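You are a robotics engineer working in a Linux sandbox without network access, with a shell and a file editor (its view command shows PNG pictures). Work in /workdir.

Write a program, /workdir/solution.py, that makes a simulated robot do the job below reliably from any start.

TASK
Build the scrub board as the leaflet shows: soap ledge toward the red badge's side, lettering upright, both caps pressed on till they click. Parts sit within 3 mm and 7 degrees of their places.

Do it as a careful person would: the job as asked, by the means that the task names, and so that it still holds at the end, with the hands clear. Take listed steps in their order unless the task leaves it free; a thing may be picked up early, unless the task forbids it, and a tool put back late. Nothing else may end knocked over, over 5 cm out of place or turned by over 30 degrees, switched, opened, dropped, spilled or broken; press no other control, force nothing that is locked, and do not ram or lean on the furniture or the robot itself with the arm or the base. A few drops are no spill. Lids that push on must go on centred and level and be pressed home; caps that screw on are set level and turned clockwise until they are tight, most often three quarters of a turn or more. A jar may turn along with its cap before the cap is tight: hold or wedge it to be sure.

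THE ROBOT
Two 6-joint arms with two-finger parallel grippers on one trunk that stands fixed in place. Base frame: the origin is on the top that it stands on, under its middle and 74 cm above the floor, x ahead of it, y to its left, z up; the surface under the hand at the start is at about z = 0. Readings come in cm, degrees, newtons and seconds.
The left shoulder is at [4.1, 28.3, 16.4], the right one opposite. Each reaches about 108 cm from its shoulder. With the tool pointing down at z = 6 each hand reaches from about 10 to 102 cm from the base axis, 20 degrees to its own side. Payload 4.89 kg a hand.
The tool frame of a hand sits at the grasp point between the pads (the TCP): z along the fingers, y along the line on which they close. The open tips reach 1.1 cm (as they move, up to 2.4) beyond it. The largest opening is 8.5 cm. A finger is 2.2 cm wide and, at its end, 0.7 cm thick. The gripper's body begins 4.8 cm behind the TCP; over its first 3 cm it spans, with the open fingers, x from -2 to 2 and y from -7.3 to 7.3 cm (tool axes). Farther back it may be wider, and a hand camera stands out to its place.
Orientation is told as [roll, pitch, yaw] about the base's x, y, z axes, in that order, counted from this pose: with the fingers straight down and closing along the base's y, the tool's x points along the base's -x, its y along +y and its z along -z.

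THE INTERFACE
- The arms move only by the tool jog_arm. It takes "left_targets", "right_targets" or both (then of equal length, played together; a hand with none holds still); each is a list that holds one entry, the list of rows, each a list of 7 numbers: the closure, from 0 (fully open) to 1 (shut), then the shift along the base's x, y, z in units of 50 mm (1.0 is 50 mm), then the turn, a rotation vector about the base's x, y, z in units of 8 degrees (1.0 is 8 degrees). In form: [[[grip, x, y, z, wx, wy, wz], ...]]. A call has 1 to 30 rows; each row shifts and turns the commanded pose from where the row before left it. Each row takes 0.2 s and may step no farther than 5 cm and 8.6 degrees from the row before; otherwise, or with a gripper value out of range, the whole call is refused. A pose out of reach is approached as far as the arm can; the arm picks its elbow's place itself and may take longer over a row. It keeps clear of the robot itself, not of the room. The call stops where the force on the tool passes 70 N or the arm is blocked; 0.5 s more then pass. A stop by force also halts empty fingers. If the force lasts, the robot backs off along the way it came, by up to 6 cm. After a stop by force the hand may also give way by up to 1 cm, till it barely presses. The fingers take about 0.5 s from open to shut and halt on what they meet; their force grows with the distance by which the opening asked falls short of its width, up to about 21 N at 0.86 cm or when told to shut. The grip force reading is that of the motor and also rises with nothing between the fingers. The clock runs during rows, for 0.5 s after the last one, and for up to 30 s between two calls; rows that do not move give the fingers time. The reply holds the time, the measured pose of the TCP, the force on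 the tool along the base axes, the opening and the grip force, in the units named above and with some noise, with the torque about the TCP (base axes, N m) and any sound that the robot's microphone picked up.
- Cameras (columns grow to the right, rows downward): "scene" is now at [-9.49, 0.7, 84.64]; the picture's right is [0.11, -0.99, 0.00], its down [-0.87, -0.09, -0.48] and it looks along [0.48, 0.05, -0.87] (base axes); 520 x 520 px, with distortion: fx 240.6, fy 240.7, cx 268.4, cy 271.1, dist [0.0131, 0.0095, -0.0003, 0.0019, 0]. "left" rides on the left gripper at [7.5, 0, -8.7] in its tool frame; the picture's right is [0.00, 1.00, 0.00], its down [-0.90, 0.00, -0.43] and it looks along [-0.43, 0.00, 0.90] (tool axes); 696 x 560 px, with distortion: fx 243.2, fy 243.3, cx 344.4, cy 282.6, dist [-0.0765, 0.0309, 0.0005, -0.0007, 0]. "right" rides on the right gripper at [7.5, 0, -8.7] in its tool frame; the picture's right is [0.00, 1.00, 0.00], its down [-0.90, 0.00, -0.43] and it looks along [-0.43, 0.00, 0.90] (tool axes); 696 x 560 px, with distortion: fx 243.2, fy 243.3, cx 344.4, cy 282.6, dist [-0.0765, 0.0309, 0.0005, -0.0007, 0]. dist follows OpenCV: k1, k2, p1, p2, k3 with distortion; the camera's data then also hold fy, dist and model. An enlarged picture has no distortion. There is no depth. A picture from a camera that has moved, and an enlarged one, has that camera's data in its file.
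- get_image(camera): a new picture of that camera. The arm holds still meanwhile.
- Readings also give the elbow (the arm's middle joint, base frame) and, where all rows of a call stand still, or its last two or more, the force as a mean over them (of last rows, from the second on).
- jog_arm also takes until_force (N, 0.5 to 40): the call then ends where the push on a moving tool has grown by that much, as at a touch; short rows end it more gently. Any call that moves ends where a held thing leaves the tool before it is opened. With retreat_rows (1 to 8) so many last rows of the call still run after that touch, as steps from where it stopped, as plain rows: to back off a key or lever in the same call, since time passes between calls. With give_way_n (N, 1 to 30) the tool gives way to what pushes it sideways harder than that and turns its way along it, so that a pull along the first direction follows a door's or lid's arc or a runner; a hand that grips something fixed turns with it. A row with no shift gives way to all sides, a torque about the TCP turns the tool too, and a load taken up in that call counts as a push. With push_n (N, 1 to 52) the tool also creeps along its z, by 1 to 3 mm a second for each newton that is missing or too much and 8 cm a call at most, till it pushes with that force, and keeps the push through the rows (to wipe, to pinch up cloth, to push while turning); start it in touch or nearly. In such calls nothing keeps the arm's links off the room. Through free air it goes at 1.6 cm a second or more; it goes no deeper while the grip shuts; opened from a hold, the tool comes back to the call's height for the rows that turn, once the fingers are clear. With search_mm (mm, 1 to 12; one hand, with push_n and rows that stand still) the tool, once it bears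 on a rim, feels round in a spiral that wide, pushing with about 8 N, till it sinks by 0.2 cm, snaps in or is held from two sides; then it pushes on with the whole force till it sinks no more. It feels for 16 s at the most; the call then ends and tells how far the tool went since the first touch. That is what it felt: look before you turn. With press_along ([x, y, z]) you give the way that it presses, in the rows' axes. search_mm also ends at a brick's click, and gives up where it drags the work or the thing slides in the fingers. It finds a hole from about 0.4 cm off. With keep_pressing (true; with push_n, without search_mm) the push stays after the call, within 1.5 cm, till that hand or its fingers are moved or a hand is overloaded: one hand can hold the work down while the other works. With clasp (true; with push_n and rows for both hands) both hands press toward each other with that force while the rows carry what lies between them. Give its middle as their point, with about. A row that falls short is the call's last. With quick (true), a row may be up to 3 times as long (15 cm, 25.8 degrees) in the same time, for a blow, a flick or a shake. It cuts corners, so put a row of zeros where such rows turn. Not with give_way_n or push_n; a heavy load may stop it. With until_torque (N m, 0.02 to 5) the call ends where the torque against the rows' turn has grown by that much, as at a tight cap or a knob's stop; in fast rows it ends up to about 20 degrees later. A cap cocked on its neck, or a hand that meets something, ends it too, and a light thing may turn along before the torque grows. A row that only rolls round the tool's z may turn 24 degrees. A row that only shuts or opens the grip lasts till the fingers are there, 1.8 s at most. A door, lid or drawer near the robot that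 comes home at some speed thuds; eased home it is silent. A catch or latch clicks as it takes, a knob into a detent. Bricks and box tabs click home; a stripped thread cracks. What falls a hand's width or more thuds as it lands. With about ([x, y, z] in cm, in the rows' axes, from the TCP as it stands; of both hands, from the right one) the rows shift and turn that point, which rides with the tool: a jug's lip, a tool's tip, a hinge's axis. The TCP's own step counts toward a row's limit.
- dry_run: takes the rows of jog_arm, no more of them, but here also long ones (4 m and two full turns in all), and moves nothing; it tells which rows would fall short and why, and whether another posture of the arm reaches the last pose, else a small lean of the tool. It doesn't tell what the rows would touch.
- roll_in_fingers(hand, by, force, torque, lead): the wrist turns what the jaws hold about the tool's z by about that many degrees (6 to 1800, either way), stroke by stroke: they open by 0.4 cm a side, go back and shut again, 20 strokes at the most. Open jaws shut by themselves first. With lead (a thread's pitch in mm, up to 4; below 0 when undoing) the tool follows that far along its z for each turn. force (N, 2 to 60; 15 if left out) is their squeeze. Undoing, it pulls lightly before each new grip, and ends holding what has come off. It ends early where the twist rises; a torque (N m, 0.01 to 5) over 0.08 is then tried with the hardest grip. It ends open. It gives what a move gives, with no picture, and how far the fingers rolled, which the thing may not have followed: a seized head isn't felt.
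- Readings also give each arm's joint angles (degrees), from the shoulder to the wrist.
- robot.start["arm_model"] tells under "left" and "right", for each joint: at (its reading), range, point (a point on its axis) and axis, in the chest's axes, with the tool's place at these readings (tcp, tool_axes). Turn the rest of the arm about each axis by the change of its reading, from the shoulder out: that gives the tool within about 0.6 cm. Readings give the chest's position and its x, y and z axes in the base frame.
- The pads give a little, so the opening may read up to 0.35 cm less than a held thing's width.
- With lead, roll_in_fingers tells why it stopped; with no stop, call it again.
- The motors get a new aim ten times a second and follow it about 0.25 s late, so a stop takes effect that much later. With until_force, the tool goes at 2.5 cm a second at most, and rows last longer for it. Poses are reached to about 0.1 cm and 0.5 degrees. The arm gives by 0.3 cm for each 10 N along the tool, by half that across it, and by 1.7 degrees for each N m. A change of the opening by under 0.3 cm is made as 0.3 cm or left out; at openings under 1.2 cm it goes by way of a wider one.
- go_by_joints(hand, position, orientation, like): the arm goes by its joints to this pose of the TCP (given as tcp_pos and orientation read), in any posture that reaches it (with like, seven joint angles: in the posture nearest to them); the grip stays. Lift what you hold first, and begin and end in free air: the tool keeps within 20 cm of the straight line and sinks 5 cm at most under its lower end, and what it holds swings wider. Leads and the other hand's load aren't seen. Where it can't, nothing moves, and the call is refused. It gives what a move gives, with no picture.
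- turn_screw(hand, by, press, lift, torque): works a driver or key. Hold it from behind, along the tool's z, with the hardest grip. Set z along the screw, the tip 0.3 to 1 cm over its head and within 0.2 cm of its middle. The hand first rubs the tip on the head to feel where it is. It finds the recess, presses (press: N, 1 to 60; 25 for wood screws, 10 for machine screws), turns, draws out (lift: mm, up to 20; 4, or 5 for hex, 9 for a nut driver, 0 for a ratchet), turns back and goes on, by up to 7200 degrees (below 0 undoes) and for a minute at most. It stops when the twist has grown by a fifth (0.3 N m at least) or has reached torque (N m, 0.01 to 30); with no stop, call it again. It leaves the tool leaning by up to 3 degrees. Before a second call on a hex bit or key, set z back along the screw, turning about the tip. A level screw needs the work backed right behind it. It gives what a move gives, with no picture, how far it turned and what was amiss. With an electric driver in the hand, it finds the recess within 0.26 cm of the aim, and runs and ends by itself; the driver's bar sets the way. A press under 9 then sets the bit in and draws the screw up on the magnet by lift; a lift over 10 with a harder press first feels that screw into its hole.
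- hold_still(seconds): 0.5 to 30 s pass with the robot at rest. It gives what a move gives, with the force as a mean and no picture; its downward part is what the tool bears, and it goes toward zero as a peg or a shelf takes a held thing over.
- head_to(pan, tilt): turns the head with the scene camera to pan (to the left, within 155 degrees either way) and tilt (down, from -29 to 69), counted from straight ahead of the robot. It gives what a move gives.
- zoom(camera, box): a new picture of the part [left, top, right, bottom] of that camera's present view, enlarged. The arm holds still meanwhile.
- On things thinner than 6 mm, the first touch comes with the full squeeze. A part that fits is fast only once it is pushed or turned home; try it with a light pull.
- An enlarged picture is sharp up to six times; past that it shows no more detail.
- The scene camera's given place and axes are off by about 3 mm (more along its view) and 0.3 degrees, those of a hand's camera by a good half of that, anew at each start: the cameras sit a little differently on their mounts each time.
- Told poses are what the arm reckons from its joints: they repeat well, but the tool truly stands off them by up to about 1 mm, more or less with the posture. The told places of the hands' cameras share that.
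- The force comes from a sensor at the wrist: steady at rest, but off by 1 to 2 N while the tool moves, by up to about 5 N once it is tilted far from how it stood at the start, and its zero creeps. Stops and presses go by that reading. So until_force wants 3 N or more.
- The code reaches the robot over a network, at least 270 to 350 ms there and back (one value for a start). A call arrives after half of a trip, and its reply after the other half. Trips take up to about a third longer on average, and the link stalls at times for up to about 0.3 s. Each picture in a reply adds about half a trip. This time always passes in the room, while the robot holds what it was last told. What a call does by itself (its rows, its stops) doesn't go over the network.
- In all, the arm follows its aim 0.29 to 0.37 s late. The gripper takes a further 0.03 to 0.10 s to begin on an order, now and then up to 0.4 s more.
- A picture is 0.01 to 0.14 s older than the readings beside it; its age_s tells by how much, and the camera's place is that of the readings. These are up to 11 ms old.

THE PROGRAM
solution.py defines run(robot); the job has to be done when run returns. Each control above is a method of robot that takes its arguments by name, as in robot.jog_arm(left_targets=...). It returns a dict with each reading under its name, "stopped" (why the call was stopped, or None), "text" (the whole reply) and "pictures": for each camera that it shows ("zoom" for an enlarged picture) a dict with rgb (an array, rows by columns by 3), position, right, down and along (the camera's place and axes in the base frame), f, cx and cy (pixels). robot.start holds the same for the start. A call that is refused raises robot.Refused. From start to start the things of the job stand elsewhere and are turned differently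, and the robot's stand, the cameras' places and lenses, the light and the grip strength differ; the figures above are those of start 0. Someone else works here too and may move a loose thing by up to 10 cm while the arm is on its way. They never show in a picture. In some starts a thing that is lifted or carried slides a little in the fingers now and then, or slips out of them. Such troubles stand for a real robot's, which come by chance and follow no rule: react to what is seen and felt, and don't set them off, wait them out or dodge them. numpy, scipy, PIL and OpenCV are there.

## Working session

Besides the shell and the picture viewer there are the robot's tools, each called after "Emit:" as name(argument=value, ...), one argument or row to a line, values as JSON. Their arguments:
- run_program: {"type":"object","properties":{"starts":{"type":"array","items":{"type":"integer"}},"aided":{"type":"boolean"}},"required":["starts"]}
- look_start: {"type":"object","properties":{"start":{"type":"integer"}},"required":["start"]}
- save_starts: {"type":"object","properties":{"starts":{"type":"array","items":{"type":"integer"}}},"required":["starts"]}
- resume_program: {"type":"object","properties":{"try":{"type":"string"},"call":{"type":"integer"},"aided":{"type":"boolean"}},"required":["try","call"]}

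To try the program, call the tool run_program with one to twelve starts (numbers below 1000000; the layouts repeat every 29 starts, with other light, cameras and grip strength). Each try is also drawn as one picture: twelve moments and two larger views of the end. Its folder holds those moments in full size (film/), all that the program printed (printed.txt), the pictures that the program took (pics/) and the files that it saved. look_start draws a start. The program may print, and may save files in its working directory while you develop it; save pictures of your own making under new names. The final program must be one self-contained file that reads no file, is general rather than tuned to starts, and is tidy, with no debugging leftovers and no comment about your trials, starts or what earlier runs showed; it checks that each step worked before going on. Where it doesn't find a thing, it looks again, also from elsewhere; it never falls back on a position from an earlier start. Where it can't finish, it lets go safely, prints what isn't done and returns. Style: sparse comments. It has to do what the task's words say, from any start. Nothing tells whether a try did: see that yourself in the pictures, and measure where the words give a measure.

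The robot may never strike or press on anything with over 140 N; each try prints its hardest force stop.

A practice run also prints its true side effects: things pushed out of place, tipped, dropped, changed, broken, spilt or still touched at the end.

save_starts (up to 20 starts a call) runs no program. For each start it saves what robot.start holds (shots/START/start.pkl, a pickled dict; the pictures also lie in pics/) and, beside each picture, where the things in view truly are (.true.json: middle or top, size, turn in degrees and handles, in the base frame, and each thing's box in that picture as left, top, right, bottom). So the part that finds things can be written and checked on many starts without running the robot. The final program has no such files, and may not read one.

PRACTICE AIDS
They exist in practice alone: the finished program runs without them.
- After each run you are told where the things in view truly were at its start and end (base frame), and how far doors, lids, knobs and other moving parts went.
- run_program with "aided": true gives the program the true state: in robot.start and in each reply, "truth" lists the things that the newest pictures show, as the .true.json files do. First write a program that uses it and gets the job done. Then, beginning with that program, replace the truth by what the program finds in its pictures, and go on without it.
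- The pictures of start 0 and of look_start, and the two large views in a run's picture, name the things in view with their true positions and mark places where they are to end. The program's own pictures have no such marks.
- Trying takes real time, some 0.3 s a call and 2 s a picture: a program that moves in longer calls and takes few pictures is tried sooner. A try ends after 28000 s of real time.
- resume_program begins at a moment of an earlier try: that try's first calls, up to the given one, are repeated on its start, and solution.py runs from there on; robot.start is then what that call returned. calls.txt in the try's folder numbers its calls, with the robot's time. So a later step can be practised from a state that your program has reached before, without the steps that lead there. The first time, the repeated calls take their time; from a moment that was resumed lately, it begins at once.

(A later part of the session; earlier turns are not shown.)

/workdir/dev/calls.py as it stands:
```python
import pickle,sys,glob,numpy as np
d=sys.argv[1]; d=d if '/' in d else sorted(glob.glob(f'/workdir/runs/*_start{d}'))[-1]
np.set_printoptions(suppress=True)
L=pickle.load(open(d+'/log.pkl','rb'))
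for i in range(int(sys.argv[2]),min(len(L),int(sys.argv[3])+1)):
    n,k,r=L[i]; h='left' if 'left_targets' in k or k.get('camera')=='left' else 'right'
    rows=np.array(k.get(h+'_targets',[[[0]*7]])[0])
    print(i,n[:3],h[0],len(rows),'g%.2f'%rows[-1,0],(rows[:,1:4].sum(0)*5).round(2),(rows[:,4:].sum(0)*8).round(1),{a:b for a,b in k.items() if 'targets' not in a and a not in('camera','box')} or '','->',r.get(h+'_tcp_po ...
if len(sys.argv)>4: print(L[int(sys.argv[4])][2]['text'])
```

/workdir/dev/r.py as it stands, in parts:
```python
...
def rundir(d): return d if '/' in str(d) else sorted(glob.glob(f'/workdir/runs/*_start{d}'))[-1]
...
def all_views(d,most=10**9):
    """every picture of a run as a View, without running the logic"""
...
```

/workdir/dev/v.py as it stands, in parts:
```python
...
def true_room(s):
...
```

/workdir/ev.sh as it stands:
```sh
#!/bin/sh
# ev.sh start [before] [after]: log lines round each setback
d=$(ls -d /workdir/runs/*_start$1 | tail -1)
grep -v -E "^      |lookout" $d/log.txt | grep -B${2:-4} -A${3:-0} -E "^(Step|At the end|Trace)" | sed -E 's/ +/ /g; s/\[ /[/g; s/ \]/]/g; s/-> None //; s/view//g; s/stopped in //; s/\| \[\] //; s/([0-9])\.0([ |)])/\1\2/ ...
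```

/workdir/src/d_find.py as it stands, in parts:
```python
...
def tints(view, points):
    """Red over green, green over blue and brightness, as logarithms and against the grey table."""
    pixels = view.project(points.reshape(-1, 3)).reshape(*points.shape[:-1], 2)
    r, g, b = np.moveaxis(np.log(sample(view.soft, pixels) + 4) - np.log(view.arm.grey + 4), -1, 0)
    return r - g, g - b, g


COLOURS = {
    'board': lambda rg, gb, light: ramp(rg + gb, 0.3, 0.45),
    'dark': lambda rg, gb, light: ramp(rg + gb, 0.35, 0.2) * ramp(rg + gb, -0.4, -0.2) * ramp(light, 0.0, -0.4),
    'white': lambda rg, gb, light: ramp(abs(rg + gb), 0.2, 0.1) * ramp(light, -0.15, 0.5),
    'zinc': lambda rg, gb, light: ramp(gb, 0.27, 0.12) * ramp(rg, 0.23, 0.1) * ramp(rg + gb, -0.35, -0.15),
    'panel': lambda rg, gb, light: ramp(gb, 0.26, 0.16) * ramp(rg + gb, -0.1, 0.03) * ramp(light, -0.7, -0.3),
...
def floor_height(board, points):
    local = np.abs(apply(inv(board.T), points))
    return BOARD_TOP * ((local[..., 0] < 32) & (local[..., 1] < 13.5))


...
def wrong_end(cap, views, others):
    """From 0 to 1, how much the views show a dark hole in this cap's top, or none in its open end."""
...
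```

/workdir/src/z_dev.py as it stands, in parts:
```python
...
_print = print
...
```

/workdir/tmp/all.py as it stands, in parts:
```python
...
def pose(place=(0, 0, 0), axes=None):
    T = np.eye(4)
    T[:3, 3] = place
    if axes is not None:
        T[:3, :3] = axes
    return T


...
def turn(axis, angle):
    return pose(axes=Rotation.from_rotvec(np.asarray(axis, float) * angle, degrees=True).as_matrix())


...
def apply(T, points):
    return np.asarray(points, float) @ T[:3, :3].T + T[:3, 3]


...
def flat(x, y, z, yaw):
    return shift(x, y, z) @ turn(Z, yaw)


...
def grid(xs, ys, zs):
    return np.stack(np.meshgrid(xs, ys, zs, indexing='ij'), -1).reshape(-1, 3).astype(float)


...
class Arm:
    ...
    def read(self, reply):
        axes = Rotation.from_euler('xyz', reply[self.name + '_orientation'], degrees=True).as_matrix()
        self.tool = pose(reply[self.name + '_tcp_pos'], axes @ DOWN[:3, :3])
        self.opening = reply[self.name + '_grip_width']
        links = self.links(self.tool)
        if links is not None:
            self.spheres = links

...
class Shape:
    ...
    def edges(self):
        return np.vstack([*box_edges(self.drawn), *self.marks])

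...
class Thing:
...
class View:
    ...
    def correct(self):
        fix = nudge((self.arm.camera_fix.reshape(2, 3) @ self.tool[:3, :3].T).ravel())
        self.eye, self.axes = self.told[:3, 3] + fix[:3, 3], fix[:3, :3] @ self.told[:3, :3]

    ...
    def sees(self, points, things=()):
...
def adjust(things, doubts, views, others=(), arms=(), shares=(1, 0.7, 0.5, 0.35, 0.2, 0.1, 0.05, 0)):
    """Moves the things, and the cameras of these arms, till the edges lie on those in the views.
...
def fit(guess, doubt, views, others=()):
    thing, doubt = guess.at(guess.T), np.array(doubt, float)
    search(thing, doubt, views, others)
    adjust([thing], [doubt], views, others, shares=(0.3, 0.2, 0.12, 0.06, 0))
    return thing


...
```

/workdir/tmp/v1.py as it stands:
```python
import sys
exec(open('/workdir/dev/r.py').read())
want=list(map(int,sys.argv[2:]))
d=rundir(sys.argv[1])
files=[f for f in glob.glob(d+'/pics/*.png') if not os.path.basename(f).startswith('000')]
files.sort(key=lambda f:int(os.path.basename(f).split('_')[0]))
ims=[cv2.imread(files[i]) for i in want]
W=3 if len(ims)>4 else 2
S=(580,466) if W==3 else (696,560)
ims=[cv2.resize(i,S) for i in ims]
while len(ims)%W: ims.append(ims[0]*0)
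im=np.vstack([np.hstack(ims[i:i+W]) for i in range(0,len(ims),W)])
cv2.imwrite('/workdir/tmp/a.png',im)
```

Emit:
run_program(
  starts=[290,291,293,296,299,303,311,314],
  aided=true,
)

```text
start 290: the program ran to its end; ended at 1062 s after 433 calls; force stops 0; side effects: none; picture: runs/020_start290/film.png
truly, at the start (base frame, cm): scrub board frame middle [37.1, 3.0, 14.0], turned -90.0 degrees; zinc slat middle [17.3, 17.4, 1.0], turned -92.0 degrees; zinc slat middle [31.9, -19.2, 1.9], turned -90.0 degrees; zinc slat middle [37.1, 25.2, 1.9], turned -90.0 degrees; zinc slat middle [26.3, -19.2, 1.9], turned -90.0 degrees; wooden slat middle [31.0, 30.8, 1.9], turned 63.0 degrees; wooden slat middle [37.5, -19.2, 1.9], turned -90.0 degrees; wooden slat middle [42.5, 25.2, 1.9], turned -90.0 degrees; soap ledge middle [45.4, -19.2, 1.9], turned -90.0 degrees; head panel middle [48.1, 25.2, 3.1], turned -90.0 degrees; crown rail middle [19.4, -1.3, 1.3], turned -44.0 degrees; dowel cap middle [45.9, 2.4, 2.0], turned -104.0 degrees; dowel cap middle [52.0, 4.7, 1.4], turned 43.0 degrees; scrubber parts board middle [37.1, 3.0, 0.9], turned -90.0 degrees
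truly, at the end (base frame, cm): scrub board frame middle [37.1, 3.0, 14.0], turned -90.0 degrees; zinc slat middle [37.1, 3.0, 7.5], turned -90.0 degrees; zinc slat middle [37.1, 3.0, 11.5], turned -90.0 degrees; zinc slat middle [37.1, 2.9, 5.5], turned -90.0 degrees; zinc slat middle [37.1, 3.0, 9.5], turned -90.0 degrees; wooden slat middle [37.1, 3.0, 13.5], turned -90.0 degrees; wooden slat middle [37.1, 2.9, 15.5], turned -90.0 degrees; wooden slat middle [37.1, 2.9, 17.5], turned -90.0 degrees; soap ledge middle [36.0, 3.0, 19.4], turned -90.0 degrees; head panel middle [37.0, 2.9, 22.1], turned -90.0 degrees; crown rail middle [37.1, 3.0, 25.2], turned -90.0 degrees; dowel cap middle [37.1, -6.2, 27.1], turned -105.0 degrees; dowel cap middle [37.1, 12.1, 27.0], turned 6.0 degrees; folded orange t-shirt middle [35.1, 64.0, 3.1], turned -89.0 degrees; scrub board leaflet middle [63.3, -32.9, 13.3], turned -92.0 degrees; folded orange t-shirt middle [36.1, 64.4, 1.0], turned -91.0 degrees
Step 1: the zinc is no longer where it was.
The scrub board is built.
cpu 179 MB 488

start 291: the program ran to its end; ended at 909 s after 374 calls; force stops 0; side effects: none; picture: runs/020_start291/film.png
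truly, at the start (base frame, cm): scrub board frame middle [37.1, 13.0, 14.0], turned -90.0 degrees; zinc slat middle [24.7, 41.7, 1.9], turned -74.0 degrees; zinc slat middle [31.9, -9.2, 1.9], turned -90.0 degrees; zinc slat middle [37.1, 35.2, 1.9], turned -90.0 degrees; zinc slat middle [26.3, -9.2, 1.9], turned -90.0 degrees; wooden slat middle [33.1, 44.5, 1.9], turned -92.0 degrees; wooden slat middle [37.5, -9.2, 1.9], turned -90.0 degrees; wooden slat middle [42.5, 35.2, 1.9], turned -90.0 degrees; soap ledge middle [45.4, -9.2, 1.9], turned -90.0 degrees; head panel middle [54.5, 31.2, 1.1], turned 108.0 degrees; crown rail middle [26.1, 13.0, 1.6], turned -90.0 degrees; dowel cap middle [48.8, 9.8, 2.0], turned 24.0 degrees; dowel cap middle [48.9, 14.7, 2.0], turned 56.0 degrees; scrub board leaflet middle [62.5, -12.7, 13.3], turned -91.0 degrees; scrubber parts board middle [37.1, 13.0, 0.9], turned -90.0 degrees
truly, at the end (base frame, cm): scrub board frame middle [37.1, 13.0, 14.0], turned -90.0 degrees; zinc slat middle [37.1, 12.9, 11.5], turned -90.0 degrees; zinc slat middle [37.1, 13.0, 5.5], turned -90.0 degrees; zinc slat middle [37.1, 13.0, 9.5], turned -90.0 degrees; zinc slat middle [37.1, 13.0, 7.5], turned -90.0 degrees; wooden slat middle [37.1, 13.0, 17.5], turned 90.0 degrees; wooden slat middle [37.1, 13.0, 15.5], turned -90.0 degrees; wooden slat middle [37.1, 13.0, 13.5], turned 90.0 degrees; soap ledge middle [36.0, 13.0, 19.4], turned -90.0 degrees; head panel middle [37.1, 13.0, 22.1], turned -90.0 degrees; crown rail middle [37.2, 13.0, 25.2], turned -90.0 degrees; dowel cap middle [37.1, 3.8, 27.0], turned 38.0 degrees; dowel cap middle [37.1, 22.1, 27.0], turned 71.0 degrees; folded orange t-shirt middle [35.1, 74.0, 3.1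], turned -89.0 degrees; folded orange t-shirt middle [36.1, 74.4, 1.0], turned -91.0 degrees
The scrub board is built.
cpu 105 MB 326

start 293: the program ran to its end; ended at 1158 s after 459 calls; force stops 0; side effects: none; picture: runs/020_start293/film.png
truly, at the start (base frame, cm): scrub board frame middle [37.4, 3.3, 14.0], turned -90.0 degrees; zinc slat middle [13.4, 28.5, 1.0], turned 8.0 degrees; zinc slat middle [32.1, -18.9, 1.9], turned -90.0 degrees; zinc slat middle [37.6, 25.5, 1.9], turned -90.0 degrees; zinc slat middle [26.5, -18.9, 1.9], turned -90.0 degrees; wooden slat middle [32.2, 25.5, 1.9], turned -90.0 degrees; wooden slat middle [37.7, -18.9, 1.9], turned -90.0 degrees; wooden slat middle [43.0, 25.4, 1.9], turned -90.0 degrees; soap ledge middle [45.6, -19.0, 1.9], turned -90.0 degrees; head panel middle [45.8, 29.4, 3.1], turned 90.0 degrees; crown rail middle [15.7, -6.9, 0.7], turned -101.0 degrees; dowel cap middle [54.7, 8.6, 1.1], turned 73.0 degrees; dowel cap middle [50.5, 13.0, 2.0], turned -66.0 degrees; scrubber parts board middle [37.4, 3.3, 0.9], turned -90.0 degrees
truly, at the end (base frame, cm): scrub board frame middle [37.4, 3.3, 14.0], turned -90.0 degrees; zinc slat middle [37.4, 3.2, 11.5], turned -91.0 degrees; zinc slat middle [37.4, 3.3, 7.5], turned -90.0 degrees; zinc slat middle [37.4, 3.2, 9.5], turned -90.0 degrees; zinc slat middle [37.4, 3.2, 5.5], turned -90.0 degrees; wooden slat middle [37.4, 3.2, 13.5], turned -90.0 degrees; wooden slat middle [37.4, 3.3, 15.5], turned -90.0 degrees; wooden slat middle [37.4, 3.3, 17.5], turned -90.0 degrees; soap ledge middle [36.2, 3.3, 19.4], turned -90.0 degrees; head panel middle [37.4, 3.2, 22.1], turned -90.0 degrees; crown rail middle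 [37.5, 3.3, 25.2], turned 90.0 degrees; dowel cap middle [37.4, -5.9, 27.0], turned 32.0 degrees; dowel cap middle [37.5, 12.4, 27.0], turned -82.0 degrees; folded orange t-shirt middle [35.1, 64.0, 3.1], turned -89.0 degrees; folded orange t-shirt middle [36.1, 64.4, 1.0], turned -91.0 degrees; scrub board leaflet middle [64.0, -28.8, 13.3], turned -93.0 degrees
Step 1: the zinc is no longer where it was.
The scrub board is built.
cpu 159 MB 485

start 296: the program ran to its end; ended at 970 s after 434 calls; force stops 0; side effects: none; picture: runs/020_start296/film.png
truly, at the start (base frame, cm): scrub board frame middle [32.1, 3.0, 14.0], turned -90.0 degrees; zinc slat middle [12.3, 18.6, 1.5], turned -173.0 degrees; zinc slat middle [26.9, -19.2, 1.9], turned -90.0 degrees; zinc slat middle [32.1, 25.2, 1.9], turned -90.0 degrees; zinc slat middle [21.3, -19.2, 1.9], turned -90.0 degrees; wooden slat middle [24.6, 31.1, 1.9], turned 98.0 degrees; wooden slat middle [32.5, -19.2, 1.9], turned -90.0 degrees; wooden slat middle [47.2, 28.2, 1.0], turned -92.0 degrees; soap ledge middle [40.4, -19.2, 1.9], turned -90.0 degrees; head panel middle [43.1, 25.2, 3.1], turned -90.0 degrees; crown rail middle [11.1, -3.9, 0.7], turned -102.0 degrees; dowel cap middle [43.0, 9.7, 2.0], turned -102.0 degrees; dowel cap middle [35.8, 28.3, 2.0], turned -28.0 degrees; black peg middle [55.7, 59.0, 0.8], turned -82.0 degrees; filter board middle [55.0, -2.0, 68.5], turned -90.0 degrees; teal peg middle [55.7, 65.5, 0.8], turned -96.0 degrees
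truly, at the end (base frame, cm): scrub board frame middle [32.1, 3.0, 14.0], turned -90.0 degrees; zinc slat middle [32.1, 3.1, 11.5], turned 90.0 degrees; zinc slat middle [32.1, 3.1, 7.5], turned -90.0 degrees; zinc slat middle [32.1, 3.0, 9.5], turned -90.0 degrees; zinc slat middle [32.1, 3.0, 5.5], turned -90.0 degrees; wooden slat middle [32.1, 3.0, 15.5], turned 90.0 degrees; wooden slat middle [32.1, 3.1, 13.5], turned -90.0 degrees; wooden slat middle [32.1, 3.1, 17.5], turned 90.0 degrees; soap ledge middle [31.0, 3.0, 19.4], turned -90.0 degrees; head panel middle [32.1, 2.9, 22.1], turned -90.0 degrees; crown rail middle [32.1, 3.0, 25.2], turned 90.0 degrees; dowel cap middle [32.1, 12.2, 27.0], turned 141.0 degrees; dowel cap middle [32.1, -6.1, 27.0], turned -88.0 degrees; scrub board leaflet middle [58.4, -30.4, 13.3], turned -87.0 degrees; folded orange t-shirt middle [30.1, 64.0, 3.1], turned -89.0 degrees; folded orange t-shirt middle [31.1, 64.4, 1.0], turned -91.0 degrees
Step 11: the frame is no longer where it was.
The scrub board is built.
cpu 96 MB 440

start 299: the program ran to its end; ended at 1364 s after 601 calls; force stops 0; side effects: none; picture: runs/020_start299/film.png
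truly, at the start (base frame, cm): scrub board frame middle [35.2, 5.9, 14.0], turned -86.0 degrees; zinc slat middle [17.7, 27.1, 1.6], turned -117.0 degrees; zinc slat middle [31.5, -16.6, 1.9], turned -86.0 degrees; zinc slat middle [33.8, 28.1, 1.9], turned -86.0 degrees; zinc slat middle [25.9, -16.9, 1.9], turned -86.0 degrees; wooden slat middle [28.4, 27.7, 1.9], turned -86.0 degrees; wooden slat middle [37.1, -16.2, 1.9], turned -86.0 degrees; wooden slat middle [39.2, 28.4, 1.9], turned -86.0 degrees; soap ledge middle [45.0, -15.7, 1.9], turned -86.0 degrees; head panel middle [44.8, 28.8, 3.1], turned -86.0 degrees; crown rail middle [17.5, 1.5, 1.3], turned -124.0 degrees; dowel cap middle [45.4, 8.7, 2.0], turned -11.0 degrees; dowel cap middle [51.7, -6.0, 1.1], turned 76.0 degrees; scrub board leaflet middle [64.4, -24.4, 13.3], turned -89.0 degrees; filter board middle [60.0, -2.0, 68.5], turned -90.0 degrees; scrap tray middle [60.0, 20.5, 70.4], turned -90.0 degrees
truly, at the end (base frame, cm): scrub board frame middle [35.2, 5.9, 14.0], turned -86.0 degrees; zinc slat middle [35.2, 5.9, 11.5], turned -86.0 degrees; zinc slat middle [35.3, 5.9, 5.5], turned -86.0 degrees; zinc slat middle [35.2, 6.0, 7.5], turned -86.0 degrees; zinc slat middle [35.2, 6.0, 9.5], turned -86.0 degrees; wooden slat middle [35.2, 5.9, 15.5], turned -86.0 degrees; wooden slat middle [35.2, 6.0, 13.5], turned -86.0 degrees; wooden slat middle [35.2, 5.9, 17.5], turned -86.0 degrees; soap ledge middle [34.1, 5.9, 19.4], turned -86.0 degrees; head panel middle [35.2, 5.9, 22.1], turned -86.0 degrees; crown rail middle [35.2, 5.9, 25.2], turned 93.0 degrees; dowel cap middle [35.8, -3.2, 27.0], turned -37.0 degrees; dowel cap middle [34.7, 13.5, 27.0], turned 94.0 degrees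; folded orange t-shirt middle [35.1, 64.0, 3.1], turned -89.0 degrees; folded orange t-shirt middle [36.1, 64.4, 1.0], turned -91.0 degrees; scrub board leaflet middle [64.4, -24.4, 13.3], turned -89.0 degrees
Step 12: the cap is not in its seat.
Step 12: no cap can be picked up.
Step 12: no cap can be picked up.
Step 12: no cap can be picked up.
Step 12: no cap can be picked up.
Step 12: no cap can be picked up.
Step 12: no cap can be picked up.
Not done: cap
cpu 161 MB 448

start 303: the program ran to its end; ended at 1040 s after 419 calls; force stops 0; side effects: none; picture: runs/020_start303/film.png
truly, at the start (base frame, cm): scrub board frame middle [37.1, 8.0, 14.0], turned -90.0 degrees; zinc slat middle [19.9, 24.4, 1.6], turned 3.0 degrees; zinc slat middle [31.9, -14.2, 1.9], turned -90.0 degrees; zinc slat middle [37.1, 30.2, 1.9], turned -90.0 degrees; zinc slat middle [26.3, -14.2, 1.9], turned -90.0 degrees; wooden slat middle [31.7, 30.2, 1.9], turned -90.0 degrees; wooden slat middle [37.5, -14.2, 1.9], turned -90.0 degrees; wooden slat middle [44.2, 31.3, 1.9], turned -92.0 degrees; soap ledge middle [45.4, -14.2, 1.9], turned -90.0 degrees; head panel middle [55.0, 10.1, 1.0], turned 108.0 degrees; crown rail middle [17.2, 5.1, 0.7], turned -105.0 degrees; dowel cap middle [31.5, 11.0, 2.0], turned -90.0 degrees; dowel cap middle [51.7, -5.6, 1.1], turned -85.0 degrees; scrub board leaflet middle [63.6, -23.0, 13.3], turned -90.0 degrees; scrap tray middle [60.0, 25.5, 70.4], turned -90.0 degrees; filter board middle [60.0, 3.0, 68.5], turned -90.0 degrees
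truly, at the end (base frame, cm): scrub board frame middle [37.1, 8.0, 14.0], turned -90.0 degrees; zinc slat middle [37.1, 8.0, 11.5], turned -90.0 degrees; zinc slat middle [37.1, 8.1, 5.5], turned -90.0 degrees; zinc slat middle [37.1, 8.0, 7.5], turned 90.0 degrees; zinc slat middle [37.1, 8.1, 9.5], turned -90.0 degrees; wooden slat middle [37.1, 7.9, 17.5], turned 90.0 degrees; wooden slat middle [37.1, 8.0, 13.5], turned -90.0 degrees; wooden slat middle [37.1, 7.9, 15.5], turned 90.0 degrees; soap ledge middle [35.9, 8.0, 19.4], turned -90.0 degrees; head panel middle [37.1, 8.0, 22.1], turned -90.0 degrees; crown rail middle [37.1, 8.0, 25.2], turned 90.0 degrees; dowel cap middle [37.1, 17.1, 27.0], turned -91.0 degrees; dowel cap middle [37.1, -1.2, 27.0], turned 81.0 degrees; folded orange t-shirt middle [35.1, 69.0, 3.1], turned -89.0 degrees; folded orange t-shirt middle [36.1, 69.4, 1.0], turned -91.0 degrees; scrub board leaflet middle [63.6, -23.0, 13.3], turned -90.0 degrees
The scrub board is built.
cpu 132 MB 331

start 311: the program ran to its end; ended at 934 s after 337 calls; force stops 0; side effects: none; picture: runs/020_start311/film.png
truly, at the start (base frame, cm): scrub board frame middle [26.3, 3.6, 14.0], turned -88.0 degrees; zinc slat middle [4.3, 21.7, 1.0], turned -113.0 degrees; zinc slat middle [22.1, -18.8, 1.9], turned -88.0 degrees; zinc slat middle [25.4, 25.8, 1.9], turned -88.0 degrees; zinc slat middle [16.5, -19.0, 1.9], turned -88.0 degrees; wooden slat middle [19.7, 29.6, 1.9], turned 111.0 degrees; wooden slat middle [27.7, -18.6, 1.9], turned -88.0 degrees; wooden slat middle [30.8, 26.0, 1.9], turned -88.0 degrees; soap ledge middle [35.6, -18.2, 1.9], turned -88.0 degrees; head panel middle [41.6, 26.8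, 1.5], turned -52.0 degrees; crown rail middle [12.4, 1.1, 1.5], turned -89.0 degrees; dowel cap middle [20.6, 6.4, 2.0], turned -88.0 degrees; dowel cap middle [39.0, 4.6, 2.0], turned -147.0 degrees; scrub board leaflet middle [54.0, -24.9, 13.3], turned -90.0 degrees; black peg middle [50.7, 59.0, 0.8], turned -82.0 degrees; filter board middle [50.0, -2.0, 68.5], turned -90.0 degrees
truly, at the end (base frame, cm): scrub board frame middle [26.3, 3.6, 14.0], turned -87.0 degrees; zinc slat middle [26.3, 3.6, 9.5], turned -88.0 degrees; zinc slat middle [26.3, 3.6, 5.5], turned -87.0 degrees; zinc slat middle [26.3, 3.6, 11.5], turned 92.0 degrees; zinc slat middle [26.3, 3.6, 7.5], turned -87.0 degrees; wooden slat middle [26.3, 3.6, 17.5], turned 93.0 degrees; wooden slat middle [26.3, 3.6, 13.5], turned -88.0 degrees; wooden slat middle [26.3, 3.5, 15.5], turned -87.0 degrees; soap ledge middle [25.2, 3.6, 19.4], turned -87.0 degrees; head panel middle [26.3, 3.7, 22.1], turned 92.0 degrees; crown rail middle [6.9, -1.2, 0.7], turned -79.0 degrees; dowel cap middle [20.6, 6.4, 2.0], turned -88.0 degrees; black peg middle [50.7, 59.0, 0.8], turned -82.0 degrees; folded orange t-shirt middle [25.1, 64.0, 3.1], turned -89.0 degrees; folded orange t-shirt middle [26.1, 64.4, 1.0], turned -91.0 degrees; teal peg middle [50.7, 65.5, 0.8], turned -96.0 degrees
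Step 10: the grip on the rail failed.
Step 10: no free way for the right arm.
Step 10: no free way for the right arm.
Step 10: no free way for the right arm.
Step 10: no free way for the right arm.
Step 10: no free way for the right arm.
Step 10: no free way for the right arm.
At the end: no free way for the right arm.
Not done: rail, cap, cap
cpu 227 MB 437

start 314: the program ran to its end; ended at 1065 s after 456 calls; force stops 0; side effects: none; picture: runs/020_start314/film.png
truly, at the start (base frame, cm): scrub board frame middle [32.1, 8.0, 14.0], turned -90.0 degrees; zinc slat middle [15.6, 27.4, 1.7], turned 14.0 degrees; zinc slat middle [26.9, -14.2, 1.9], turned -90.0 degrees; zinc slat middle [32.1, 30.2, 1.9], turned -90.0 degrees; zinc slat middle [21.3, -14.2, 1.9], turned -90.0 degrees; wooden slat middle [17.6, 20.5, 1.8], turned -179.0 degrees; wooden slat middle [32.5, -14.2, 1.9], turned -90.0 degrees; wooden slat middle [42.6, 31.6, 1.9], turned 129.0 degrees; soap ledge middle [40.4, -14.2, 1.9], turned -90.0 degrees; head panel middle [46.5, 16.1, 3.0], turned -140.0 degrees; crown rail middle [11.8, -5.2, 0.7], turned -107.0 degrees; dowel cap middle [17.1, 11.6, 1.1], turned -98.0 degrees; dowel cap middle [45.2, -10.3, 2.0], turned -112.0 degrees; scrub board leaflet middle [59.3, -21.4, 13.3], turned -88.0 degrees; scrap tray middle [55.0, 25.5, 70.4], turned -90.0 degrees; filter board middle [55.0, 3.0, 68.5], turned -90.0 degrees
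truly, at the end (base frame, cm): scrub board frame middle [32.1, 8.0, 14.0], turned -90.0 degrees; zinc slat middle [32.1, 8.0, 11.5], turned -90.0 degrees; zinc slat middle [32.1, 8.1, 7.5], turned -90.0 degrees; zinc slat middle [32.1, 8.0, 9.5], turned 90.0 degrees; zinc slat middle [32.1, 8.0, 5.5], turned -90.0 degrees; wooden slat middle [32.1, 8.1, 15.5], turned -90.0 degrees; wooden slat middle [32.1, 8.0, 13.5], turned 90.0 degrees; soap ledge middle [30.9, 8.1, 19.4], turned -90.0 degrees; head panel middle [32.1, 8.0, 22.1], turned 90.0 degrees; crown rail middle [32.1, 7.9, 25.2], turned 90.0 degrees; dowel cap middle [32.1, -1.1, 27.0], turned -147.0 degrees; dowel cap middle [32.1, 17.2, 27.0], turned -82.0 degrees; folded orange t-shirt middle [30.1, 69.0, 3.1], turned -89.0 degrees; scrub board leaflet middle [59.3, -21.4, 13.3], turned -88.0 degrees; folded orange t-shirt middle [31.1, 69.4, 1.0], turned -91.0 degrees; black peg middle [55.7, 64.0, 0.8], turned -82.0 degrees
Step 8: the grip on the ledge failed.
The scrub board is built.
cpu 99 MB 514
```

```bash
cd /workdir; ./ev.sh 299 9 0 | head -14; echo; ./ev.sh 311 9 0 | head -22; echo; ./ev.sh 296 5 0; echo; ./ev.sh 314 4 0
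```

```text
 #354 take [right, cap 0.46 (34.94 -22.88 2.07|0 3.1 -1.2), G[(-0.00 -0.00 1.95|-165 0 -180) w2.2 c0.0], 4.20, [125, 126]] open 2.12 last 0.58
 #356 hold [128] cap 0.47 (-0.94 0.03 0.80|-180 22.8 179.9) F 0.00 (35.21 5.97 0.96|-86.2 0.1 0)
 #358 hold [129] cap 0.42 (-1.77 0.05 1.25|-180 14.8 179.7) F 0.74 (35.29 5.84 1.00|-86.4 0 0)
 #360 hold [130] cap 0.45 (-1.72 0.06 0.88|-180 13.2 179.7) F 0.76 (35.29 5.85 1.04|-86.3 -0.1 0)
 #364 hold [131, 132] cap 0.38 (-1.33 0.09 0.82|-180 12.4 179.7) F 0.75 (35.31 5.85 1.05|-86.3 -0.1 0.1)
 #364 t=879 row 13 (right hand): force | z 28.88 F [-0.1, 0.0, 0.8]
 #365 lower [right, (-9.17 0.00 26.00|180 0 0), 0.00, 1.95] -> True 
 #370 seated? cap 133 frame 0.63 (35.40 5.90 1.06|-86.3 0 0.1) -> False
 #372 seated? cap 134 frame 0.82 (35.23 5.88 1.05|-86.1 0 0.1) -> False
Step 12: the cap is not in its seat.
 #409 seated? cap 151 frame 0.80 (35.24 5.91 0.96|-86.3 0 -0.1) -> False
 #411 seated? cap 152 frame 0.63 (35.09 5.88 0.97|-86.7 0 0) -> False
 #411 survey [] 
Step 12: no cap can be picked up.

 #275 hand_over [left, [0, 0, 21.05]] -> right 
 #277 hold [101] panel 0.72 (2.30 0.05 2.05|0 -0.3 -179.7) F 0.76 (26.27 3.57 0.87|-87.4 -0.1 0)
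 #281 hold [102, 103] panel 0.74 (2.29 0.00 2.04|0 0.3 -179.1) F 0.75 (26.31 3.57 0.87|-87.3 -0.2 0.1)
 #284 hold [104, 105] panel 0.79 (2.32 0.01 2.05|0.1 0.3 -179) F 0.75 (26.31 3.57 0.87|-87.3 -0.2 0.1)
 #284 t=804 row 8 (right hand): force | z 24.02 F [-0.2, -0.3, 1.2]
 #285 lower [right, (0.00 0.00 21.05|0 0 0), 0.00, 5.40] -> True 
 #290 seated? panel 106 panel 0.87 (26.32 3.67 21.89|-87.6 0 0) -> True
 #295 inspect [rail 0.75 (12.30 1.13 1.32|90.7 -0.4 -22.3)] -> [rail 0.59 (12.39 1.18 1.55|90.7 -1 -25.8), [107, 108]] 
 #295 plan_drag [rail 0.59 (12.39 1.18 1.55|90.7 -1 -25.8)] -> [left, G[(8.80 -0.00 2.09|0 0 180) w3 c8.0], 5.00, 8.12, (0.00 6.00 0.00|0 0 0)] 
Step 10: the grip on the rail failed.
 #336 survey [] 
Step 10: no free way for the right arm.
Step 10: no free way for the right arm.
Step 10: no free way for the right arm.
Step 10: no free way for the right arm.
Step 10: no free way for the right arm.
Step 10: no free way for the right arm.
At the end: no free way for the right arm.

 #321 inspect [cap 0.98 (43.25 9.75 1.50|0 0 0)] -> [cap 0.74 (43.14 9.64 1.90|0 -0.4 -0.7), [116, 117]] 
 #326 take [left, cap 0.74 (43.14 9.64 1.90|0 -0.4 -0.7), G[(0.44 -0.25 1.88|150 -15 180) w2.2 c1.5], 4.20, [116, 117]] open 2.16 last 0.69
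 #328 hold [119] cap 0.66 (0.03 -0.04 1.90|-180 14.4 -180) F 0.00 (32.20 2.88 0.83|-90.1 -0.1 0.1)
 #330 hold [120] cap 0.69 (-0.19 -0.01 2.16|-180 7.6 -179.9) F 0.77 (32.22 2.95 0.93|-89.9 0 0.2)
 #332 hold [121] cap 0.75 (-0.21 0.00 2.16|180 7.8 -179.9) F 0.62 (31.80 2.99 0.96|-90.3 0 -0.4)
Step 11: the frame is no longer where it was.

 #231 lower [left, (0.00 0.00 16.50|0 0 0), 0.98, 8.75] -> True 
 #236 seated? wood 87 wood 0.62 (32.12 8.07 17.47|-89.9 0.1 -1.1) -> True
 #241 inspect [ledge 0.84 (41.48 -14.18 1.52|-90.1 0.1 0.2)] -> [ledge 0.69 (41.46 -14.10 1.61|-90 0 0.1), [88, 89]] 
 #244 t=600 row 9 (right hand): force | z 4.18 F [0.6, 0.0, 1.6]
Step 8: the grip on the ledge failed.
```

```bash
cd /workdir; python3 tmp/v1.py 299 125 126 128 131 132 133; cp tmp/a.png tmp/b.png; grep -n -E "cap" runs/020_start299/log.txt | sed -n 1,22p | sed -E 's/ +/ /g; s/view//g' | cut -c1-190; python3 dev/calls.py 311 296 304; python3 dev/calls.py 311 330 337; tail -32 runs/020_start311/log.txt | grep -A8 survey | cut -c1-90
```

```text
6: cap 0.98 (45.50 8.75 1.50|0.0 0.0 0.0)
7: cap 0.98 (51.75 -6.00 1.50|0.0 0.0 0.0)
111: #302 inspect [cap 0.98 (45.50 8.75 1.50|0.0 0.0 0.0)] -> [cap 0.79 (45.41 8.75 1.97|0.0 -0.1 -0.1), [113, 114]] 
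112: #307 take [left, cap 0.79 (45.41 8.75 1.97|0.0 -0.1 -0.1), G[(0.44 -0.25 1.88|150.0 -15.0 180.0) w2.2 c1.5], 4.20, [113, 114]] -> None open 2.16 last 0.72
113: #309 hold [116] cap 0.68 (-0.08 -0.04 2.09|180.0 14.3 -180.0) F 0.00 (35.22 5.93 0.91|-86.6 0.1 -0.1)
114: #311 hold [117] cap 0.68 (-0.04 -0.04 1.98|180.0 14.4 -179.9) F 0.78 (35.22 5.97 0.98|-86.2 0.1 -0.0)
116: #315 hold [118, 119] cap 0.61 (-0.02 -0.06 1.99|180.0 13.8 -179.9) F 0.77 (35.21 5.97 0.96|-86.2 0.1 -0.0)
119: #321 seated? cap 120 frame 0.80 (35.40 5.92 0.97|-86.2 -0.1 0.1) -> True
122: #327 press_cap [[9.17, 0, 26.00], [left]] -> True 
123: #332 inspect [cap 0.98 (51.75 -6.00 1.50|0.0 0.0 0.0)] -> [cap 0.82 (51.73 -6.06 1.14|-7.5 88.1 7.5), [121, 122]] 
124: #337 take [right, cap 0.82 (51.73 -6.06 1.14|-7.5 88.1 7.5), G[(-2.33 0.00 0.00|0.0 90.0 0.0) w2.2 c9.0], 4.20, [121, 122]] -> None open 2.16 last 0.79
125: #339 hold [124] cap 0.77 (-0.04 0.03 2.29|0.0 -88.4 -0.0) F 0.00 (35.21 5.97 0.96|-86.2 0.1 -0.0)
128: #348 inspect [cap 0.00 (34.96 -22.96 2.03|55.1 89.7 141.1)] -> [cap 0.46 (34.94 -22.88 2.07|-0.0 3.1 -1.2), [125, 126]] 
129: #354 take [right, cap 0.46 (34.94 -22.88 2.07|-0.0 3.1 -1.2), G[(-0.00 -0.00 1.95|-165.0 0.0 -180.0) w2.2 c0.0], 4.20, [125, 126]] -> None open 2.12 last 0.58
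130: #356 hold [128] cap 0.47 (-0.94 0.03 0.80|-180.0 22.8 179.9) F 0.00 (35.21 5.97 0.96|-86.2 0.1 -0.0)
131: #358 hold [129] cap 0.42 (-1.77 0.05 1.25|-180.0 14.8 179.7) F 0.74 (35.29 5.84 1.00|-86.4 0.0 -0.0)
132: #360 hold [130] cap 0.45 (-1.72 0.06 0.88|-180.0 13.2 179.7) F 0.76 (35.29 5.85 1.04|-86.3 -0.1 0.0)
134: #364 hold [131, 132] cap 0.38 (-1.33 0.09 0.82|-180.0 12.4 179.7) F 0.75 (35.31 5.85 1.05|-86.3 -0.1 0.1)
137: #370 seated? cap 133 frame 0.63 (35.40 5.90 1.06|-86.3 -0.0 0.1) -> False
138: #372 seated? cap 134 frame 0.82 (35.23 5.88 1.05|-86.1 0.0 0.1) -> False
139:Step 12: the cap is not in its seat.
140: #409 seated? cap 151 frame 0.80 (35.24 5.91 0.96|-86.3 0.0 -0.1) -> False
296 get l 1 g0.00 [0 0 0] [0 0 0]  -> None None F None w None 
297 jog l 3 g0.41 [ 0.61  0.02 -2.44] [ 0.1  0.  -0. ]  -> [10.92, 9.83, 7.2] [13.8, 0.8, -89.3] F [0.6, 0.3, 0.5] w 5.05 
298 jog l 9 g0.41 [ 0.83  0.07 -3.4 ] [ 0. -0.  0.] {'until_force': 5} -> [11.75, 9.96, 3.75] [14.0, 0.9, -89.3] F [0.4, -0.8, 0.5] w 5.05 
299 jog l 3 g1.00 [0. 0. 0.] [ 0. -0.  0.]  -> [11.75, 9.96, 3.75] [14.0, 0.9, -89.3] F [0.4, -0.7, 0.4] w 0.0 
300 jog l 3 g0.41 [0. 0. 0.] [ 0. -0.  0.]  -> [11.75, 9.96, 3.75] [14.0, 0.9, -89.3] F [0.7, -0.8, 0.6] w 5.05 
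301 jog l 4 g0.41 [-1.42 -0.11  5.83] [ 0.  0. -0.]  -> [10.31, 9.84, 9.57] [14.0, 0.9, -89.3] F [1.1, -0.8, -0.2] w 5.05 
302 jog l 10 g0.41 [ 0.    0.   23.96] [ 0. -0.  0.]  -> [10.34, 9.87, 33.59] [14.0, 0.8, -89.3] F [0.8, -0.3, -0.3] w 5.05 
303 jog l 15 g0.00 [36.63 20.19  0.  ] [-12.   12.8  88.5]  -> [46.96, 30.02, 33.56] [0.1, -0.2, -0.1] F [0.1, -0.7, -0.7] w 8.53 
304 get l 1 g0.00 [0 0 0] [0 0 0]  -> None None F None w None 
330 jog r 7 g0.00 [-20.01  -2.01   0.02] [  0.1  -0.  -45. ]  -> [36.01, -16.04, 33.55] [0.0, 0.0, -44.9] F [0.5, 0.0, -0.1] w 8.53 
331 get r 1 g0.00 [0 0 0] [0 0 0]  -> None None F None w None 
332 jog r 7 g0.00 [-18.    -1.98  -0.02] [ 0.  -0.  44.9]  -> [18.02, -18.02, 33.48] [-0.1, 0.1, 0.1] F [0.2, -0.5, 0.3] w 8.53 
333 get r 1 g0.00 [0 0 0] [0 0 0]  -> None None F None w None 
334 jog r 9 g0.00 [ 17.99 -21.99   0.01] [ 0.1 -0.  44.9]  -> [36.02, -40.03, 33.48] [0.1, -0.1, 45.0] F [-1.2, 0.2, -0.1] w 8.53 
335 get r 1 g0.00 [0 0 0] [0 0 0]  -> None None F None w None 
336 jog r 24 g0.00 [-47.46  24.85   0.01] [ -0.1  -0.1 180. ]  -> [-11.48, -15.13, 33.55] [-0.1, -0.1, -135.1] F [-0.1, 0.4, -0.3] w 8.53 
337 zoo r 1 g0.00 [0 0 0] [0 0 0]  -> None None F None w None 
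  #336 survey [] -> None 
      board 0.79 (26.17 3.65 0.00|-87.5 -0.0 0.0)
      frame 0.77 (26.21 3.61 0.94|-87.4 0.0 -0.1)
      leaflet 0.91 (44.27 -24.88 0.50|-89.6 -0.0 -30.2)
      cap 0.98 (39.00 4.75 1.50|0.0 0.0 0.0)
      cap 0.98 (20.50 6.50 1.50|0.0 0.0 0.0)
      rail 0.77 (6.63 -1.25 0.58|101.5 -0.2 8.7)
Step 10: no free way for the right arm.
Step 10: no free way for the right arm.
```

View /workdir/tmp/b.png

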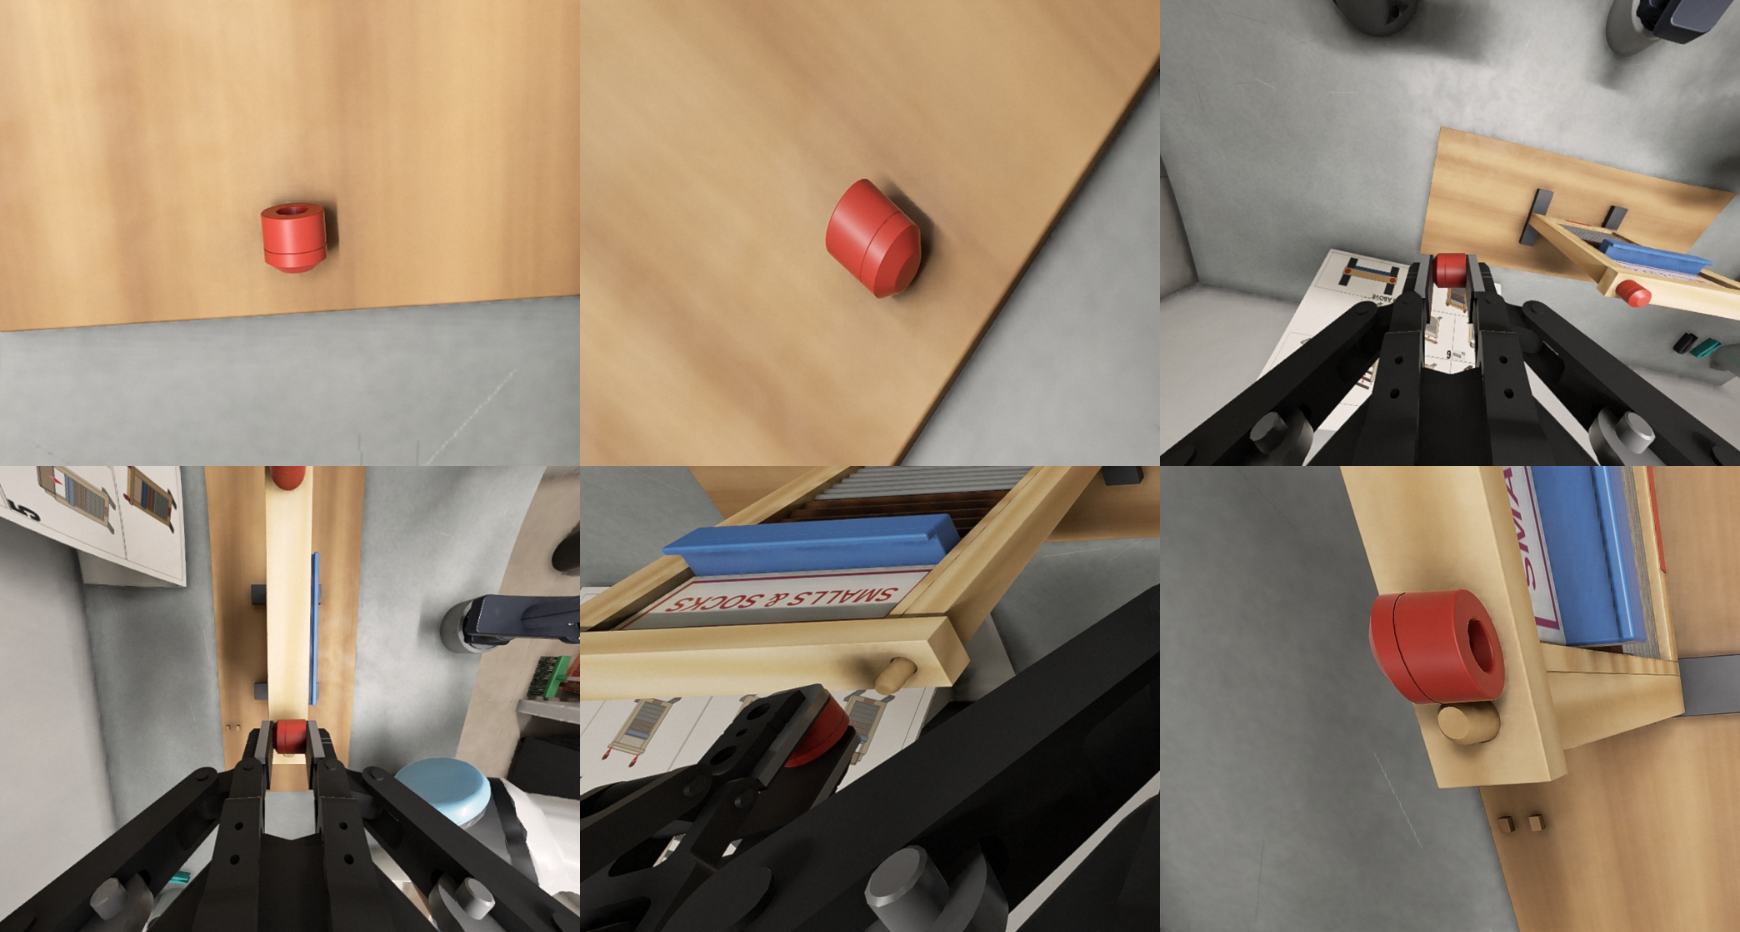

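```bash
cd /workdir; cat >> dev/r.py <<'EOF'
def calibrated(s,most=10**9):
    import re
    R,V=all_views(s,most); L=open(rundir(s)+'/log.txt').read().split('\n')
    fx=re.findall(r'\[([-0-9. e]+)\]',[l for l in L if 'study_frame' in l][0].split(')')[-1])
    for a,f in zip(R.arms,fx): a.camera_fix=np.array(f.split(),float)
    for v in V: v.correct()
    R.board=fit(true_room(int(rundir(s).split('start')[-1])).board,(0.5,0.5,0.01,0.01,0.01,1),V[:8])
    return R,V
def P(text):
    import re
    p=np.array(re.split(r'[ |]+',text.strip()),float); return pose(p[:3],Rotation.from_euler('ZYX',p[3:],degrees=True).as_matrix())
EOF
cat > tmp/t13.py <<'EOF'
exec(open('/workdir/dev/r.py').read())
R,V=calibrated(299,128); views=V[125:127]; board=R.board; others=[]
place=np.array([34.96,-22.96,2.03])
nearby = place + grid(*[np.linspace(-2, 2, 21)] * 2, np.linspace(-1, 1, 11))
seen = [v.sees(nearby, others) for v in views]
red = np.prod([np.where(s, COLOURS['cap'](*tints(v, nearby)), 1) for v, s in zip(views, seen)], 0) * np.any(seen, 0)
middle=red @ nearby / red.sum(); _print(middle,red.sum(),[v.eye for v in views]); out=[]
for tilt, yaw in [(0, 0), (180, 0), *itertools.product((30, 90, 140), range(0, 360, 45))]:
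    thing = Thing('cap', flat(*middle, yaw) @ turn(Y, tilt))
    adjust([thing], [(0.25, 0.25, 0.25, 12, 12, 0.01)], views, others)
    rim_points = apply(thing.T, thing.shape.edges[:, :3])
    afloat = (rim_points[:, 2] - floor_height(board, rim_points)).min()
    out.append((thing.score,tilt,yaw,thing.place.round(2),thing.T[:3,2].round(2),round(afloat,2),round(wrong_end(thing,views,others),2)))
for o in sorted(out,key=lambda o:-o[0])[:6]: _print(o)
EOF
python3 tmp/t13.py; cat dev/capset.py dev/capb.py; python3 tmp/v1.py 311 107 108 109 126
```

```text
[ 34.92 -22.92   2.01] 1041.2323 [array([34.91, -9.93, 42.16]), array([ 34.94, -35.85,  42.13])]
(0.5524862644874016, 90, 270, array([ 34.9 , -23.02,   1.83]), array([ 0.1 , -0.99,  0.02]), np.float64(-0.18), 0.0)
(0.5043371037646158, 140, 270, array([ 34.9 , -23.  ,   1.73]), array([ 0.08, -0.7 , -0.71]), np.float64(-0.34), np.float32(1.0))
(0.4916254317218546, 0, 0, array([ 34.94, -22.88,   2.07]), array([0.04, 0.02, 1.  ]), np.float64(0.07), 0.0)
(0.43847720028043347, 30, 180, array([ 35.  , -22.92,   2.03]), array([-0.4 ,  0.08,  0.91]), np.float64(-0.28), 0.0)
(0.43818011247949323, 180, 0, array([ 34.88, -22.92,   1.72]), array([ 0.01, -0.13, -0.99]), np.float64(-0.29), np.float32(1.0))
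(0.43353609515070257, 30, 90, array([ 34.87, -22.84,   2.11]), array([-0.08,  0.48,  0.87]), np.float64(-0.25), 0.0)
exec(open('/workdir/dev/r.py').read())
import re
def parse(s):
    v=[float(x) for x in re.split(r'[ |]+',s.strip('()'))]
    return pose(v[:3],Rotation.from_euler('ZYX',v[3:],degrees=True).as_matrix())
data=pickle.load(open('tmp/caps.pkl','rb')) if os.path.exists('tmp/caps.pkl') else []
for d in sorted(sum((glob.glob('runs/'+p) for p in sys.argv[1:]),[])):
    if not os.path.exists(d+'/log.pkl') or any(x[0]==d for x in data): continue
    text=open(d+'/log.txt').read()
    if 'inspect [cap' not in text: continue
    L=pickle.load(open(d+'/log.pkl','rb')); R,V=all_views(d)
    board=Thing('board',parse(re.search(r'board [\d.]+ (\(.*?\))',text)[1]))
    m=re.search(r'study_frame.*\[(\[[-\d. ]+\]), (\[[-\d. ]+\])\]',text)
    for a,s in zip(R.arms,m.groups()): a.camera_fix=np.array(s.strip('[]').split(),float)
    last=None
    for m in re.finditer(r'inspect \[cap [\d.]+ (\(.*?\))\].*\[view(\d+), view(\d+)\]',text):
        vs=[V[int(m[2])],V[int(m[3])]]; place=parse(m[1])[:3,3]
        for v in vs: v.correct()
        tr=[t for t in L[vs[0].call][2].get('truth',[]) if 'cap' in t['name'] and np.linalg.norm(t['centre']-place)<3]
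        if tr and tr[0]!=last: data.append((d,place,vs,board,tr[0])); last=tr[0]
    del V,L
pickle.dump(data,open('tmp/caps.pkl','wb')); print(len(data))
exec(open('/workdir/dev/v.py').read())
data=pickle.load(open('tmp/caps.pkl','rb')); ims=[]
for d,place,vs,board,tr in data:
    t0=time.time(); t=fit_cap(place,vs,board,[]); tilt=angle(t.T[:3,2],Z)
    bad=abs(tilt-tr['tilt'])>8 or t.score<0.5
    print(d[5:],'true',tr['tilt'],'fit %.0f score %.2f'%(tilt,t.score),(t.place-tr['centre']).round(2),'%.1fs'%(time.time()-t0),'BAD'*int(bad))
    if bad or tr['tilt']>5: ims+=[cv2.resize(overlay(v,[t],2,crop=30),(230,230)) for v in vs]
while len(ims)%8: ims.append(ims[0]*0)
cv2.imwrite('tmp/a.png',np.vstack([np.hstack(ims[i:i+8]) for i in range(0,len(ims),8)])[...,::-1])
```

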